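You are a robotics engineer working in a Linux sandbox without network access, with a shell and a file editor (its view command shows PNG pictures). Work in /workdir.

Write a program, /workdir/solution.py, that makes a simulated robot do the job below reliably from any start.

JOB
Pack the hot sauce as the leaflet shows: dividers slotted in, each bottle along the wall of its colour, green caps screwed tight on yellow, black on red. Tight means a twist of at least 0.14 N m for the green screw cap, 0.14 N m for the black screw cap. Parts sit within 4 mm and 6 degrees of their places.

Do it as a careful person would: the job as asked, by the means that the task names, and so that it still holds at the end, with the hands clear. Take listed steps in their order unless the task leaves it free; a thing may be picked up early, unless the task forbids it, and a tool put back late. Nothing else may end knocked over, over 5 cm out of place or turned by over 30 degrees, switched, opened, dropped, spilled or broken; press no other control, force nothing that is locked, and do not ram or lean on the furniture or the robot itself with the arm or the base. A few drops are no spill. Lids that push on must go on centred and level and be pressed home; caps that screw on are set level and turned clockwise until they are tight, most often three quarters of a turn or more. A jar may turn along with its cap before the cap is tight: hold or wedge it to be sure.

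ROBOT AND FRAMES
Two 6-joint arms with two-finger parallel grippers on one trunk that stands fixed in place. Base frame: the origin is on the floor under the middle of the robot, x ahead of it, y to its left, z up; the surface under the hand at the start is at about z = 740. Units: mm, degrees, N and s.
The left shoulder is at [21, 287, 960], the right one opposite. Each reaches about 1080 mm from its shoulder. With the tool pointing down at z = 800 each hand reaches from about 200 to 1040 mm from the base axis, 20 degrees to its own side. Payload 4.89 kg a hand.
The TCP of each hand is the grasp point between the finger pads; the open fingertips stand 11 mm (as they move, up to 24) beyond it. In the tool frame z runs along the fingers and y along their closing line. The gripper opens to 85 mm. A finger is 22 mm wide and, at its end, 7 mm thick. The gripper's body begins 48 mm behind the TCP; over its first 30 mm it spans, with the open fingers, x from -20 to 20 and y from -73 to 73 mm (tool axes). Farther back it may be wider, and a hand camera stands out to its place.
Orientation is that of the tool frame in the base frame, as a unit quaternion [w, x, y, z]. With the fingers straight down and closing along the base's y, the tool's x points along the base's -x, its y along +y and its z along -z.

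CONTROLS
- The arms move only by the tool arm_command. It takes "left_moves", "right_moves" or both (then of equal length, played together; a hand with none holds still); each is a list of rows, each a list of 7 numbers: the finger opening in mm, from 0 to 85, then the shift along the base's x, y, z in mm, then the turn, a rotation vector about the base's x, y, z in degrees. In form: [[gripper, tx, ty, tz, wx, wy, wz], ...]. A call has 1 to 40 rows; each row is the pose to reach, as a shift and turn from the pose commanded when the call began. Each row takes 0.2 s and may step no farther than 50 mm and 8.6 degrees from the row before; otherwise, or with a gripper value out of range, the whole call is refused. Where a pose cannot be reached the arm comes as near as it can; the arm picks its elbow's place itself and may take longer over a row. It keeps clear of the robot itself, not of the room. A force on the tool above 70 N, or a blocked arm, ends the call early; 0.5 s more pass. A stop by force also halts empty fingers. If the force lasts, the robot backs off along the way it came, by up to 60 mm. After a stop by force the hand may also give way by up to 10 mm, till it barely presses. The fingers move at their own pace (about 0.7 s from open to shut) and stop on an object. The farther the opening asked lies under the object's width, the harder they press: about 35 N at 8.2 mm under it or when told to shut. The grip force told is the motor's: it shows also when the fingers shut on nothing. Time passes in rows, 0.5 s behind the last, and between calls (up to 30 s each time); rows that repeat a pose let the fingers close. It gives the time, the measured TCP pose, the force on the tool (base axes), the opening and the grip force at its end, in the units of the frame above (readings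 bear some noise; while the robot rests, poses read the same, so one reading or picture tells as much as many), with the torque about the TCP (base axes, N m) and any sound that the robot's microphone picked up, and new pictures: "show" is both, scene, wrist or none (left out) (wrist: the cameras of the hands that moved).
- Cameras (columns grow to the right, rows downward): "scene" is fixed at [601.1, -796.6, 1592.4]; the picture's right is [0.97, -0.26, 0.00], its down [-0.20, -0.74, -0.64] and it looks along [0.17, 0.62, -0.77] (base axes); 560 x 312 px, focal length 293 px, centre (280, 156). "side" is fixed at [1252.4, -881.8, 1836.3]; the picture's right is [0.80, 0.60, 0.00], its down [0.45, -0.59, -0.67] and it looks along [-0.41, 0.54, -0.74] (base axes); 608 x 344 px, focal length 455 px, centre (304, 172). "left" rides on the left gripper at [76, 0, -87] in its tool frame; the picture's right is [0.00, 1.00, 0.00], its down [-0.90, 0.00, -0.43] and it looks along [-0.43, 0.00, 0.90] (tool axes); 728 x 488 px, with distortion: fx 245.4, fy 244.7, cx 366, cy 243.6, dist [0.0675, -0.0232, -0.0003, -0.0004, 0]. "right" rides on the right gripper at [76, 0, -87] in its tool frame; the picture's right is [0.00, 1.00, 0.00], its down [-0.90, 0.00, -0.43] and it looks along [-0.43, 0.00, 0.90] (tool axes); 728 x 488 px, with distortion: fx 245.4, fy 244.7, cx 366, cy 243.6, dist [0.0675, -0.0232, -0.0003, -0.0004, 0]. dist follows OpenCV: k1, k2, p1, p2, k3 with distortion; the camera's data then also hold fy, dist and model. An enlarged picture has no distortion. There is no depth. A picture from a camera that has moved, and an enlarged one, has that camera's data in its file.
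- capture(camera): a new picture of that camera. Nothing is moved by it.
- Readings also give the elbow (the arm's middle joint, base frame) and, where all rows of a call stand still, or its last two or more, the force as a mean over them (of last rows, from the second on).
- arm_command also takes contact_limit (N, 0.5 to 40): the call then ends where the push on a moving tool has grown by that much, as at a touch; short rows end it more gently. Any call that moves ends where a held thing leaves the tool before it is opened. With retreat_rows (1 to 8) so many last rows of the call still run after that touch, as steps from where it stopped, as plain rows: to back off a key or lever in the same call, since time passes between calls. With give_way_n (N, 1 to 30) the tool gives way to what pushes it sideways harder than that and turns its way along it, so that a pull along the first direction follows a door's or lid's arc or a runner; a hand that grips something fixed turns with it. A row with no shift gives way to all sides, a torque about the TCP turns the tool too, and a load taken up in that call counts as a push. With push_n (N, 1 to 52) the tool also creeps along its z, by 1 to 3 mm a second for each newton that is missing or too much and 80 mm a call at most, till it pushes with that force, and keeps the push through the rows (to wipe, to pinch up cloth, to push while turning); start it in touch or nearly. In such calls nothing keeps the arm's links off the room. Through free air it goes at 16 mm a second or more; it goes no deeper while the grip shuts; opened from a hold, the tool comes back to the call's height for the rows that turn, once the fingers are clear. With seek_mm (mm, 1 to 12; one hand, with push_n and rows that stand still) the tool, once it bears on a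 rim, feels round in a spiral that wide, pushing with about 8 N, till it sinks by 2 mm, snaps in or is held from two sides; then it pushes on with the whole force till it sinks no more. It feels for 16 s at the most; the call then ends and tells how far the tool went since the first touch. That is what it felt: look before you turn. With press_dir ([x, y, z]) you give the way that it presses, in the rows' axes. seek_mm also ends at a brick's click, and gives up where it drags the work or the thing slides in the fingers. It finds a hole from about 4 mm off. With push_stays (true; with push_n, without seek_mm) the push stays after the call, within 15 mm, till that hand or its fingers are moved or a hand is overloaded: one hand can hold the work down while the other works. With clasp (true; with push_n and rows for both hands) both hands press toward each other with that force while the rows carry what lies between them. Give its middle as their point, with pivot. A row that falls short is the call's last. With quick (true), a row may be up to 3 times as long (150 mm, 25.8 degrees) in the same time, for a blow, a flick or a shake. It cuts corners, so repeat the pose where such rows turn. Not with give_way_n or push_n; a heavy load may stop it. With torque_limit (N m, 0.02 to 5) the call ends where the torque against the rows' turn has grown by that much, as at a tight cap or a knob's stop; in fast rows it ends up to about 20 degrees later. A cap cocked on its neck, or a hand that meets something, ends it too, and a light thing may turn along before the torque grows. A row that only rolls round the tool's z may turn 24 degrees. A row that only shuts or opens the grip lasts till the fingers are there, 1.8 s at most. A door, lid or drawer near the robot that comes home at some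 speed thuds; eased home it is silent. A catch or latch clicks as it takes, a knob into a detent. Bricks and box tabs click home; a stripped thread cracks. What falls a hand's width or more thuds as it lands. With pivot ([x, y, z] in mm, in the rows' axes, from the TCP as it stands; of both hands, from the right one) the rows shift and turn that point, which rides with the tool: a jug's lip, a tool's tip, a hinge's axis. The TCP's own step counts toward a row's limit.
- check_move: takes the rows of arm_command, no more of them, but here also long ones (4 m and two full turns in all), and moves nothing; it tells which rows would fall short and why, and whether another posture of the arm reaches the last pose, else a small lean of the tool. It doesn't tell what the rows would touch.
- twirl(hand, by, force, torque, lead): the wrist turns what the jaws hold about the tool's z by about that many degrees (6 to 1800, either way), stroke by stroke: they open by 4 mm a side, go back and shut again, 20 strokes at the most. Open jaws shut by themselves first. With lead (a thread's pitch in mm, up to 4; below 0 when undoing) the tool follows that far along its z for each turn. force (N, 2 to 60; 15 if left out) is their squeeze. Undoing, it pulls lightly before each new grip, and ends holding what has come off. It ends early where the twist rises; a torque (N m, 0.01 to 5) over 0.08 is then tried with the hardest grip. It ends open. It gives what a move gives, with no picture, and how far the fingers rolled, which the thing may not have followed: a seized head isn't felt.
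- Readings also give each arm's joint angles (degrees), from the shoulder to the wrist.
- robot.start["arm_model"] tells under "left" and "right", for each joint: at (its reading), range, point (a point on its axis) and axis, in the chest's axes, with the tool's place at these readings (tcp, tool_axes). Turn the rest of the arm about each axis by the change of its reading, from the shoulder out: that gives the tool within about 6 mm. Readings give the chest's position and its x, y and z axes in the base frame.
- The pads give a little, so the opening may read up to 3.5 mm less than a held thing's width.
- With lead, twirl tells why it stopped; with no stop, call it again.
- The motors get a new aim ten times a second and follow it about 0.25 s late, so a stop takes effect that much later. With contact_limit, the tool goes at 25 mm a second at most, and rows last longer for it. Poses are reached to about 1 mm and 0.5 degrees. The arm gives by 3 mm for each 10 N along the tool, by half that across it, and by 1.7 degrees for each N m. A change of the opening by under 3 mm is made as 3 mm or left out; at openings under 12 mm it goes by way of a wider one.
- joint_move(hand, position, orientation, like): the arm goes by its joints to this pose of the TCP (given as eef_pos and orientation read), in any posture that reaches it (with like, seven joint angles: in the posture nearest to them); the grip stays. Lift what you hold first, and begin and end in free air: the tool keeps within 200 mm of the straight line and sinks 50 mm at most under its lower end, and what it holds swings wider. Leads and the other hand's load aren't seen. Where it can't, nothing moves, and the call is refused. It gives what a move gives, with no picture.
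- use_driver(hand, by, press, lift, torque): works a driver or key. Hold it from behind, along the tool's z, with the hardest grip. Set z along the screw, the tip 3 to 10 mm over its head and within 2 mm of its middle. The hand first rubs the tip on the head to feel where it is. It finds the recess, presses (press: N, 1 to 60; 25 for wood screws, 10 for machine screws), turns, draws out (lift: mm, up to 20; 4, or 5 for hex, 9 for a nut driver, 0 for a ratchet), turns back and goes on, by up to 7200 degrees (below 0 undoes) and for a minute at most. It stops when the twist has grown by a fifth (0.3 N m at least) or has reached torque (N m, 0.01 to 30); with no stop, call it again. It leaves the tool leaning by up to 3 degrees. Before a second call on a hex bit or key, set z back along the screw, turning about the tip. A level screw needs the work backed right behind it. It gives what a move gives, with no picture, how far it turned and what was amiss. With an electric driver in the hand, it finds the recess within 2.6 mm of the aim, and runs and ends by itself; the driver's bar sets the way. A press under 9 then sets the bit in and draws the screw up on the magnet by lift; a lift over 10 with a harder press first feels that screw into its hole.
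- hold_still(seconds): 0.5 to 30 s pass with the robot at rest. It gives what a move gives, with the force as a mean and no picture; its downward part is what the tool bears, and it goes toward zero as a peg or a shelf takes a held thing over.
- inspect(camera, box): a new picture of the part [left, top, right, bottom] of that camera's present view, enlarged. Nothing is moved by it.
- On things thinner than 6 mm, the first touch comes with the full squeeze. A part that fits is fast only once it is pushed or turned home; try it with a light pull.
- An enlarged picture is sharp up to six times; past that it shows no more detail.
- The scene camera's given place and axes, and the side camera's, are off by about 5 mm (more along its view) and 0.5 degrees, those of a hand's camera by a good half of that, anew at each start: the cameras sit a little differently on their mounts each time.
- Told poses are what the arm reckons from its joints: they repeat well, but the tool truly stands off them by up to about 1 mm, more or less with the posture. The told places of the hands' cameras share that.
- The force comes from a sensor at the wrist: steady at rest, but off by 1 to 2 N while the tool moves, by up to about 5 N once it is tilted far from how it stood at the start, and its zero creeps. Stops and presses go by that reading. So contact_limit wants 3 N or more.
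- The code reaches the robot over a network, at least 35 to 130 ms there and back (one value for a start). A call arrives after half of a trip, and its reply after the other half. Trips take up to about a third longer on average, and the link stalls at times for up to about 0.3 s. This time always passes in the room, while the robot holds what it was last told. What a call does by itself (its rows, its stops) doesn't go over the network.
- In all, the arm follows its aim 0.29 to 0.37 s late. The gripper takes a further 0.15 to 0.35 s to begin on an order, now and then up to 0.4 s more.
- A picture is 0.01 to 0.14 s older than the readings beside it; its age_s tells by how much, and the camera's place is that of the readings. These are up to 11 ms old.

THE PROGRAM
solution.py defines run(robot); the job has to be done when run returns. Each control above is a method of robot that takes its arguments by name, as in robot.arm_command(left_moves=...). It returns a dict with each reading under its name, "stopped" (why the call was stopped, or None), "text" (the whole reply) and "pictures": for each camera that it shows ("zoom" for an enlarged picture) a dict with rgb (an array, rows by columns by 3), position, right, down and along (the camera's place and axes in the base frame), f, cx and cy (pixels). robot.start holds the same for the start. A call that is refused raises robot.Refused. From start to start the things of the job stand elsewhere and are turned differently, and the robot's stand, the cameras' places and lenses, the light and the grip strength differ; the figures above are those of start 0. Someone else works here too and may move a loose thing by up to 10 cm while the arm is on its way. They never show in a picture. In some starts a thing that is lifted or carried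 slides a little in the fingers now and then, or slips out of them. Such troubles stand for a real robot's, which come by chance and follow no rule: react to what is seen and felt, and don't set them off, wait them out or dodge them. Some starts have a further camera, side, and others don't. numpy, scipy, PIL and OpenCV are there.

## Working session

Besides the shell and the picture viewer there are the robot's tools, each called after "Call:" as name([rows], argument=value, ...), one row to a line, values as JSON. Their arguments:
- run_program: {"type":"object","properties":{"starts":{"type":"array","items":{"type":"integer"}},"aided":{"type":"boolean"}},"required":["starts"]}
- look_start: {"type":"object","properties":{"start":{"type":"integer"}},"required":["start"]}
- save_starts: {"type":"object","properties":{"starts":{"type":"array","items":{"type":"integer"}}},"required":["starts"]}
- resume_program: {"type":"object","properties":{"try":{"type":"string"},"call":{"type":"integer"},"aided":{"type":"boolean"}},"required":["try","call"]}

Start 0 reads:
time_s: 0.0
left_eef_pos: [543.0, 140.4, 1093.3]
left_orientation: [0.0, 0.0, 1.0, 0.0]
left_force: [0.0, 0.0, 0.0]
left_torque: [0.0, 0.0, 0.0]
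left_opening: 85.2
left_grasp_force: 0.0
left_joint angles: [16.2, 7.1, 0.0, 89.7, 96.8, 90.1, 16.2]
left_elbow: [108.0, 399.1, 1382.1]
right_eef_pos: [520.4, -208.6, 1080.4]
right_orientation: [0.0, 0.0, 1.0, 0.0]
right_force: [0.0, 0.0, 0.0]
right_torque: [0.0, 0.0, 0.0]
right_opening: 85.2
right_grasp_force: 0.0
right_joint angles: [9.3, 0.2, 0.0, 99.0, 99.3, 90.0, 9.4]
right_elbow: [60.2, -413.0, 1385.0]
chest position: [-0.0, 0.1, 959.9]
chest axes: [[1.0, 0.0, 0.0], [0.0, 1.0, 0.0], [0.0, 0.0, 1.0]]
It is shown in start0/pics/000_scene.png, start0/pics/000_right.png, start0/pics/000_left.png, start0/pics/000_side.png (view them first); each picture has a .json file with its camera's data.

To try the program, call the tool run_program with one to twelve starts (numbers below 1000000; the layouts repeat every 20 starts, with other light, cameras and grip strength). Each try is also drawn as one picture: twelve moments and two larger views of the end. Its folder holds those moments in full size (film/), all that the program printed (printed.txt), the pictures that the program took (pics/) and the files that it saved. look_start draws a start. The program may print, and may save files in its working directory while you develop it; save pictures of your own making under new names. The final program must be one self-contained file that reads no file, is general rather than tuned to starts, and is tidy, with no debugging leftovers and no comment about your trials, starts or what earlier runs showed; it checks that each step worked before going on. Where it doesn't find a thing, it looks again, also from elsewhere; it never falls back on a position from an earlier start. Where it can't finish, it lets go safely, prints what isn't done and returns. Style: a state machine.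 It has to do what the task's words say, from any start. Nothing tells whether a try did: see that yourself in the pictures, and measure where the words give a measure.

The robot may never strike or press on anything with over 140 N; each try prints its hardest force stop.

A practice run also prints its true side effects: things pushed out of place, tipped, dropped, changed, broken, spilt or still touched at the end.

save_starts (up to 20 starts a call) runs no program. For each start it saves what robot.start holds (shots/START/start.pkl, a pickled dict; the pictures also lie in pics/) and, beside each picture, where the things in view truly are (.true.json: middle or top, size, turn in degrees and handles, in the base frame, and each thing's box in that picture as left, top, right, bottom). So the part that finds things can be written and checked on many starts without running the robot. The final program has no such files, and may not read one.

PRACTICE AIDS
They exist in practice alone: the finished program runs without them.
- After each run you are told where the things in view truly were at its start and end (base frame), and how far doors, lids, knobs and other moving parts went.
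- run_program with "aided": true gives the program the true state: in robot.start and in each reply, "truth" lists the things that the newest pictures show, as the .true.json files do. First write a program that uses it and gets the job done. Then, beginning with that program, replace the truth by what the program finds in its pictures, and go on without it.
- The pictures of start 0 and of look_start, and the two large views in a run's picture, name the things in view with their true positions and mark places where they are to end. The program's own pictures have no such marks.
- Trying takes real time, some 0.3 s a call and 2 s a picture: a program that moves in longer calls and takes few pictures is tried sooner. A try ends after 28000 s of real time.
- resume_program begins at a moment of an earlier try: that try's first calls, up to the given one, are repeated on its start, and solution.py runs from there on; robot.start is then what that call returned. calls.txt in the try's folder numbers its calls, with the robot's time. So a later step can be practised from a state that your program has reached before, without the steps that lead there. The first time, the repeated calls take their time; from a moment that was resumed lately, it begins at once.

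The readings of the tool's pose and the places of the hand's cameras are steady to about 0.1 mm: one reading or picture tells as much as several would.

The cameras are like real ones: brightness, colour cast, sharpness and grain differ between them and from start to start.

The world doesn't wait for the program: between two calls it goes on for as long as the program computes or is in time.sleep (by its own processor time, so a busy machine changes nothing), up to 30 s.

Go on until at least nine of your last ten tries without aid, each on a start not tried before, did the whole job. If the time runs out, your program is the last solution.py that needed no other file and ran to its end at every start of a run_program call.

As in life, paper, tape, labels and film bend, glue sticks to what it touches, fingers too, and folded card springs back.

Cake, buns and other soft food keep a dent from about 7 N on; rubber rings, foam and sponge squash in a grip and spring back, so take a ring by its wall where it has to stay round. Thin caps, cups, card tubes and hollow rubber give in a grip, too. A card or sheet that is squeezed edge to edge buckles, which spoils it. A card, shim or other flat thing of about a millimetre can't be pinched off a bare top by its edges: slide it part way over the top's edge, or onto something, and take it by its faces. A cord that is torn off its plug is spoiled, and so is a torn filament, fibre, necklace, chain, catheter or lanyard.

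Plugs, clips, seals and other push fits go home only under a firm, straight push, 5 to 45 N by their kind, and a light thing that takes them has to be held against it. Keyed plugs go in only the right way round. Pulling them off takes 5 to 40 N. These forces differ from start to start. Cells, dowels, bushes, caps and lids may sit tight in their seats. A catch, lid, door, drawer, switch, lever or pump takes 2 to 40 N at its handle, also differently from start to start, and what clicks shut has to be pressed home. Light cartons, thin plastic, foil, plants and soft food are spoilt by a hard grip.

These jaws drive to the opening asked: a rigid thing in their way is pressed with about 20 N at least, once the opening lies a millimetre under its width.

```bash
cd /workdir; ls -laR . | head -60; for f in start0/pics/*.json; do echo $f; cat $f; echo; done; nproc; free -g; python3 -V; pip list 2>/dev/null
```

```text
.:
total 16
drwxr-xr-x  4 agent agent 4096 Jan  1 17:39 .
drwxr-xr-x 22 root  root  4096 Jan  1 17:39 ..
drwxr-xr-x  2 agent agent 4096 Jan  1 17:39 pics
drwxr-xr-x  3 agent agent 4096 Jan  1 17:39 start0

./pics:
total 8
drwxr-xr-x 2 agent agent 4096 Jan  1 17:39 .
drwxr-xr-x 4 agent agent 4096 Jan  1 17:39 ..

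./start0:
total 12
drwxr-xr-x 3 agent agent 4096 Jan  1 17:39 .
drwxr-xr-x 4 agent agent 4096 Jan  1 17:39 ..
drwxr-xr-x 2 agent agent 4096 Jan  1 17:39 pics

./start0/pics:
total 1588
drwxr-xr-x 2 agent agent   4096 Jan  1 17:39 .
drwxr-xr-x 3 agent agent   4096 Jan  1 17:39 ..
-rw-r--r-- 1 agent agent    272 Jan  1  1970 000_left.json
-rw-r--r-- 1 agent agent 430118 Jan  1  1970 000_left.png
-rw-r--r-- 1 agent agent    274 Jan  1  1970 000_right.json
-rw-r--r-- 1 agent agent 506795 Jan  1  1970 000_right.png
-rw-r--r-- 1 agent agent    196 Jan  1  1970 000_scene.json
-rw-r--r-- 1 agent agent 307562 Jan  1  1970 000_scene.png
-rw-r--r-- 1 agent agent    195 Jan  1  1970 000_side.json
-rw-r--r-- 1 agent agent 347130 Jan  1  1970 000_side.png
start0/pics/000_left.json
{"position": [466.3, 140.1, 1179.0], "right": [-0.0003, 1.0, 0.0012], "down": [0.902, -0.0003, 0.4317], "along": [0.4317, 0.0013, -0.902], "f": 245.4, "cx": 366.0, "cy": 243.6, "fy": 244.7, "dist": [0.0675, -0.0232, -0.0003, -0.0004, 0], "model": "radial", "age_s": 0.088}
start0/pics/000_right.json
{"position": [444.0, -207.6, 1166.8], "right": [0.0004, 1.0, 0.0007], "down": [0.9023, -0.0006, 0.4312], "along": [0.4312, 0.0006, -0.9023], "f": 245.4, "cx": 366.0, "cy": 243.6, "fy": 244.7, "dist": [0.0675, -0.0232, -0.0003, -0.0004, 0], "model": "radial", "age_s": 0.113}
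start0/pics/000_scene.json
{"position": [601.1, -796.6, 1592.4], "right": [0.9665, -0.2569, 0.0], "down": [-0.1967, -0.7402, -0.643], "along": [0.1651, 0.6214, -0.7659], "f": 293.1, "cx": 280.0, "cy": 156.0, "age_s": 0.101}
start0/pics/000_side.json
{"position": [1252.4, -881.8, 1836.3], "right": [0.7985, 0.602, 0.0], "down": [0.4454, -0.5908, -0.6728], "along": [-0.405, 0.5372, -0.7399], "f": 455.3, "cx": 304.0, "cy": 172.0, "age_s": 0.094}
2
               total        used        free      shared  buff/cache   available
Mem:               3           0           3           0           0           3
Swap:              0           0           0
Python 3.13.15
```

View /workdir/start0/pics/000_scene.png

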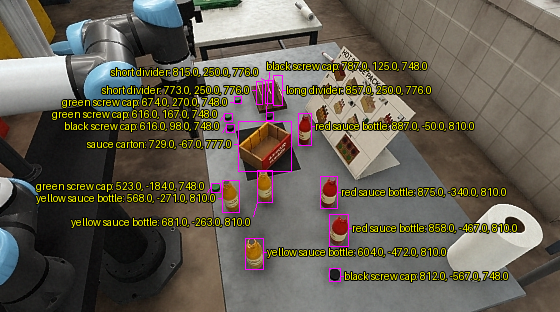

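View /workdir/start0/pics/000_right.png

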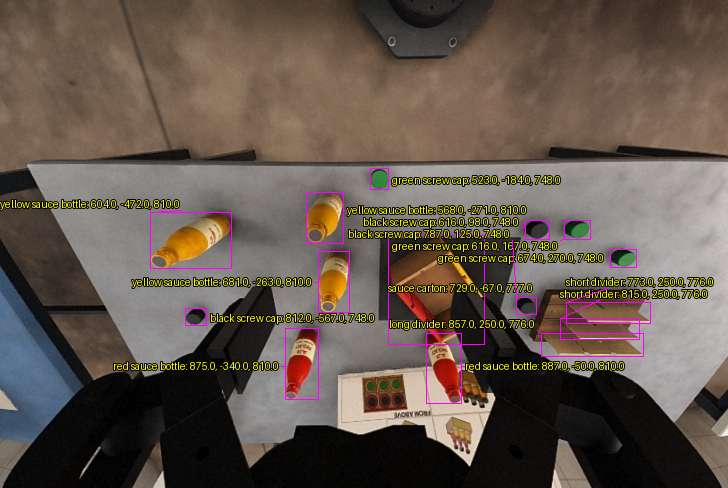

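View /workdir/start0/pics/000_left.png

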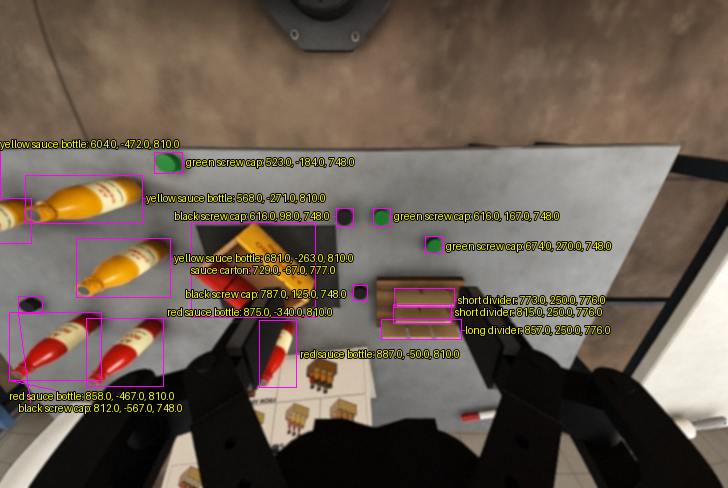

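View /workdir/start0/pics/000_side.png

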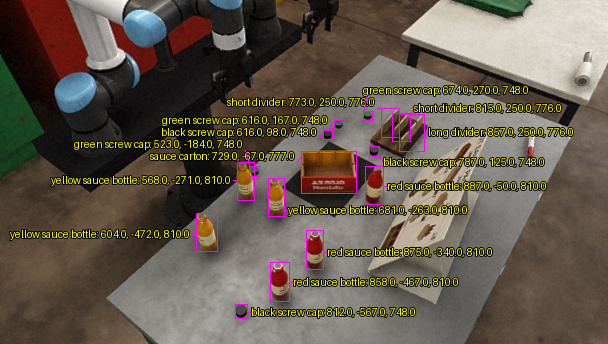

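Call:
save_starts(starts=[0,1,2,3,4,5,6,7,8,9,10,11,12,13,14,15,16,17,18,19])

```text
shots/0: start.pkl, pics/000_scene.true.json, pics/000_right.true.json, pics/000_left.true.json, pics/000_side.true.json
shots/1: start.pkl, pics/000_scene.true.json, pics/000_right.true.json, pics/000_left.true.json, pics/000_side.true.json
shots/2: start.pkl, pics/000_scene.true.json, pics/000_right.true.json, pics/000_left.true.json, pics/000_side.true.json
shots/3: start.pkl, pics/000_scene.true.json, pics/000_right.true.json, pics/000_left.true.json, pics/000_side.true.json
shots/4: start.pkl, pics/000_scene.true.json, pics/000_right.true.json, pics/000_left.true.json, pics/000_side.true.json
shots/5: start.pkl, pics/000_scene.true.json, pics/000_right.true.json, pics/000_left.true.json, pics/000_side.true.json
shots/6: start.pkl, pics/000_scene.true.json, pics/000_right.true.json, pics/000_left.true.json, pics/000_side.true.json
shots/7: start.pkl, pics/000_scene.true.json, pics/000_right.true.json, pics/000_left.true.json, pics/000_side.true.json
shots/8: start.pkl, pics/000_scene.true.json, pics/000_right.true.json, pics/000_left.true.json, pics/000_side.true.json
shots/9: start.pkl, pics/000_scene.true.json, pics/000_right.true.json, pics/000_left.true.json, pics/000_side.true.json
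shots/10: start.pkl, pics/000_scene.true.json, pics/000_right.true.json, pics/000_left.true.json, pics/000_side.true.json
shots/11: start.pkl, pics/000_scene.true.json, pics/000_right.true.json, pics/000_left.true.json, pics/000_side.true.json
shots/12: start.pkl, pics/000_scene.true.json, pics/000_right.true.json, pics/000_left.true.json, pics/000_side.true.json
shots/13: start.pkl, pics/000_scene.true.json, pics/000_right.true.json, pics/000_left.true.json, pics/000_side.true.json
shots/14: start.pkl, pics/000_scene.true.json, pics/000_right.true.json, pics/000_left.true.json, pics/000_side.true.json
shots/15: start.pkl, pics/000_scene.true.json, pics/000_right.true.json, pics/000_left.true.json, pics/000_side.true.json
shots/16: start.pkl, pics/000_scene.true.json, pics/000_right.true.json, pics/000_left.true.json, pics/000_side.true.json
shots/17: start.pkl, pics/000_scene.true.json, pics/000_right.true.json, pics/000_left.true.json, pics/000_side.true.json
shots/18: start.pkl, pics/000_scene.true.json, pics/000_right.true.json, pics/000_left.true.json, pics/000_side.true.json
shots/19: start.pkl, pics/000_scene.true.json, pics/000_right.true.json, pics/000_left.true.json, pics/000_side.true.json
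```

```bash
cd /workdir; ls -R shots/0 shots/1; cat shots/0/pics/000_scene.true.json; echo; python3 -c "
import pickle
d=pickle.load(open('shots/0/start.pkl','rb'))
for k,v in d.items():
    if k=='pictures':
        for c,p in v.items(): print(c,{a:(b if a!='rgb' else b.shape) for a,b in p.items()})
    else: print(k,v)
"; python3 -c "
import numpy,scipy,cv2,PIL;print(numpy.__version__,scipy.__version__,cv2.__version__,PIL.__version__)"
```

```text
shots/0:
pics
start.pkl

shots/0/pics:
000_left.json
000_left.png
000_left.true.json
000_right.json
000_right.png
000_right.true.json
000_scene.json
000_scene.png
000_scene.true.json
000_side.json
000_side.png
000_side.true.json

shots/1:
pics
start.pkl

shots/1/pics:
000_left.json
000_left.png
000_left.true.json
000_right.json
000_right.png
000_right.true.json
000_scene.json
000_scene.png
000_scene.true.json
000_side.json
000_side.png
000_side.true.json
{"time_s": 0.0, "things": [{"name": "sauce carton", "centre": [729.0, -67.0, 777.0], "size": [166.0, 115.0, 68.0], "yaw": -143.0, "tilt": 0, "foot_top_z": [743.0, 811.0], "box": [238, 121, 291, 171]}, {"name": "long divider", "centre": [857.0, 250.0, 776.0], "size": [158.0, 3.0, 64.0], "yaw": -90.0, "tilt": 0, "foot_top_z": [744.0, 808.0], "box": [273, 75, 282, 105]}, {"name": "short divider", "centre": [815.0, 250.0, 776.0], "size": [107.0, 3.0, 64.0], "yaw": -90.0, "tilt": 0, "foot_top_z": [744.0, 808.0], "box": [265, 80, 272, 103]}, {"name": "short divider", "centre": [773.0, 250.0, 776.0], "size": [107.0, 3.0, 64.0], "yaw": -90.0, "tilt": 0, "foot_top_z": [744.0, 808.0], "box": [256, 81, 262, 104]}, {"name": "yellow sauce bottle", "centre": [604.0, -472.0, 810.0], "size": [45.0, 45.0, 140.0], "yaw": -11.0, "tilt": 0, "foot_top_z": [740.0, 880.0], "box": [245, 238, 263,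 269]}, {"name": "yellow sauce bottle", "centre": [681.0, -263.0, 810.0], "size": [45.0, 45.0, 140.0], "yaw": 41.0, "tilt": 0, "foot_top_z": [740.0, 880.0], "box": [257, 170, 272, 202]}, {"name": "yellow sauce bottle", "centre": [568.0, -271.0, 810.0], "size": [45.0, 45.0, 140.0], "yaw": -158.0, "tilt": 0, "foot_top_z": [740.0, 880.0], "box": [222, 180, 239, 212]}, {"name": "red sauce bottle", "centre": [875.0, -340.0, 810.0], "size": [45.0, 45.0, 140.0], "yaw": -100.0, "tilt": 0, "foot_top_z": [740.0, 880.0], "box": [320, 176, 337, 208]}, {"name": "red sauce bottle", "centre": [887.0, -50.0, 810.0], "size": [45.0, 45.0, 140.0], "yaw": -71.0, "tilt": 0, "foot_top_z": [740.0, 880.0], "box": [298, 113, 311, 145]}, {"name": "red sauce bottle", "centre": [858.0, -467.0, 810.0], "size": [45.0, 45.0, 140.0], "yaw": -93.0, "tilt": 0, "foot_top_z": [740.0, 880.0], "box": [329, 214, 348, 246]}, {"name": "green screw cap", "centre": [616.0, 167.0, 748.0], "size": [30.0, 30.0, 17.0], "yaw": -174.0, "tilt": 0, "foot_top_z": [740.0, 757.0], "box": [224, 113, 232, 121]}, {"name": "green screw cap", "centre": [523.0, -184.0, 748.0], "size": [30.0, 30.0, 17.0], "yaw": -161.0, "tilt": 0, "foot_top_z": [740.0, 757.0], "box": [211, 183, 220, 192]}, {"name": "green screw cap", "centre": [674.0, 270.0, 748.0], "size": [30.0, 30.0, 17.0], "yaw": 42.0, "tilt": 0, "foot_top_z": [740.0, 757.0], "box": [234, 96, 241, 103]}, {"name": "black screw cap", "centre": [787.0, 125.0, 748.0], "size": [30.0, 30.0, 17.0], "yaw": -169.0, "tilt": 0, "foot_top_z": [740.0, 757.0], "box": [266, 112, 273, 120]}, {"name": "black screw cap", "centre": [812.0, -567.0, 748.0], "size": [30.0, 30.0, 17.0], "yaw": 11.0, "tilt": 0, "foot_top_z": [740.0, 757.0], "box": [329, 268, 340, 281]}, {"name": "black screw cap", "centre":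 [616.0, 98.0, 748.0], "size": [30.0, 30.0, 17.0], "yaw": -119.0, "tilt": 0, "foot_top_z": [740.0, 757.0], "box": [226, 124, 234, 132]}]}
stopped None
text time_s: 0.0
left_eef_pos: [543.0, 140.4, 1093.3]
left_orientation: [0.0, 0.0, 1.0, 0.0]
left_force: [0.0, 0.0, 0.0]
left_torque: [0.0, 0.0, 0.0]
left_opening: 85.2
left_grasp_force: 0.0
left_joint angles: [16.2, 7.1, 0.0, 89.7, 96.8, 90.1, 16.2]
left_elbow: [108.0, 399.1, 1382.1]
right_eef_pos: [520.4, -208.6, 1080.4]
right_orientation: [0.0, 0.0, 1.0, 0.0]
right_force: [0.0, 0.0, 0.0]
right_torque: [0.0, 0.0, 0.0]
right_opening: 85.2
right_grasp_force: 0.0
right_joint angles: [9.3, 0.2, 0.0, 99.0, 99.3, 90.0, 9.4]
right_elbow: [60.2, -413.0, 1385.0]
chest position: [-0.0, 0.1, 959.9]
chest axes: [[1.0, 0.0, 0.0], [0.0, 1.0, 0.0], [0.0, 0.0, 1.0]]
time_s 0.0
left_eef_pos [543.0, 140.4, 1093.3]
left_orientation [0.0, 0.0, 1.0, 0.0]
left_force [0.0, 0.0, 0.0]
left_torque [0.0, 0.0, 0.0]
left_opening 85.2
left_grasp_force 0.0
left_joint angles [16.2, 7.1, 0.0, 89.7, 96.8, 90.1, 16.2]
left_elbow [108.0, 399.1, 1382.1]
right_eef_pos [520.4, -208.6, 1080.4]
right_orientation [0.0, 0.0, 1.0, 0.0]
right_force [0.0, 0.0, 0.0]
right_torque [0.0, 0.0, 0.0]
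right_opening 85.2
right_grasp_force 0.0
right_joint angles [9.3, 0.2, 0.0, 99.0, 99.3, 90.0, 9.4]
right_elbow [60.2, -413.0, 1385.0]
chest position [-0.0, 0.1, 959.9]
chest axes [[1.0, 0.0, 0.0], [0.0, 1.0, 0.0], [0.0, 0.0, 1.0]]
scene {'position': array([ 601.1, -796.6, 1592.4]), 'right': array([ 0.9665, -0.2569,  0.    ]), 'down': array([-0.1967, -0.7402, -0.643 ]), 'along': array([ 0.1651,  0.6214, -0.7659]), 'f': 293.1, 'cx': 280.0, 'cy': 156.0, 'age_s': 0.101, 'rgb': (312, 560, 3)}
right {'position': array([ 444. , -207.6, 1166.8]), 'right': array([4.e-04, 1.e+00, 7.e-04]), 'down': array([ 9.023e-01, -6.000e-04,  4.312e-01]), 'along': array([ 4.312e-01,  6.000e-04, -9.023e-01]), 'f': 245.4, 'cx': 366.0, 'cy': 243.6, 'fy': 244.7, 'dist': array([ 0.0675, -0.0232, -0.0003, -0.0004,  0.    ]), 'model': 'radial', 'age_s': 0.113, 'rgb': (488, 728, 3)}
left {'position': array([ 466.3,  140.1, 1179. ]), 'right': array([-3.0e-04,  1.0e+00,  1.2e-03]), 'down': array([ 9.020e-01, -3.000e-04,  4.317e-01]), 'along': array([ 0.4317,  0.0013, -0.902 ]), 'f': 245.4, 'cx': 366.0, 'cy': 243.6, 'fy': 244.7, 'dist': array([ 0.0675, -0.0232, -0.0003, -0.0004,  0.    ]), 'model': 'radial', 'age_s': 0.088, 'rgb': (488, 728, 3)}
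side {'position': array([1252.4, -881.8, 1836.3]), 'right': array([0.7985, 0.602 , 0.    ]), 'down': array([ 0.4454, -0.5908, -0.6728]), 'along': array([-0.405 ,  0.5372, -0.7399]), 'f': 455.3, 'cx': 304.0, 'cy': 172.0, 'age_s': 0.094, 'rgb': (344, 608, 3)}
arm_model {'left': {'at': [16.21, 7.08, 0.0, 89.73, 96.83, 90.06, 16.24], 'range': [[-170.0, 170.0], [-95.0, 112.0], [0.0, 0.0], [2.0, 164.0], [-66.0, 273.0], [-170.0, 170.0], [-175.0, 175.0]], 'point': [[60.0, 420.0, 0.0], [21.5, 287.5, 0.0], [21.5, 287.5, 0.0], [108.4, 398.6, 421.8], [482.1, 290.0, 375.3], [446.7, 168.1, 375.3], [542.8, 140.2, 275.3]], 'axis': [[0.0, 0.0, -1.0], [0.2791, 0.9603, 0.0], [0.0, 0.0, 0.0], [0.2791, 0.9603, 0.0], [-0.2791, -0.9603, 0.0], [0.9603, -0.2791, 0.0004], [-0.0007, -0.0008, 1.0]], 'slides': [False, False, False, False, False, False, False], 'tcp': [542.9, 140.3, 133.3], 'tool_axes': [[-1.0, -0.0005, -0.0007], [-0.0005, 1.0, 0.0008], [0.0007, 0.0008, -1.0]]}, 'right': {'at': [9.34, 0.21, 0.0, 99.01, 99.27, 89.98, 9.36], 'range': [[-170.0, 170.0], [-95.0, 112.0], [0.0, 0.0], [2.0, 164.0], [-66.0, 273.0], [-170.0, 170.0], [-175.0, 175.0]], 'point': [[60.0, -420.0, 0.0], [37.6, -283.8, 0.0], [37.6, -283.8, 0.0], [60.4, -412.8, 425.0], [442.2, -350.0, 362.1], [421.6, -224.7, 362.1], [520.4, -208.5, 262.2]], 'axis': [[0.0, 0.0, 1.0], [-0.1623, 0.9867, 0.0], [0.0, 0.0, 0.0], [-0.1623, 0.9867, 0.0], [0.1623, -0.9867, 0.0], [-0.9867, -0.1623, -0.0008], [0.0007, 0.0005, -1.0]], 'slides': [False, False, False, False, False, False, False], 'tcp': [520.5, -208.4, 120.2], 'tool_axes': [[-1.0, 0.0004, -0.0007], [0.0004, 1.0, 0.0005], [0.0007, 0.0005, -1.0]]}}
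2.3.5 1.16.1 4.12.0 12.3.0
```

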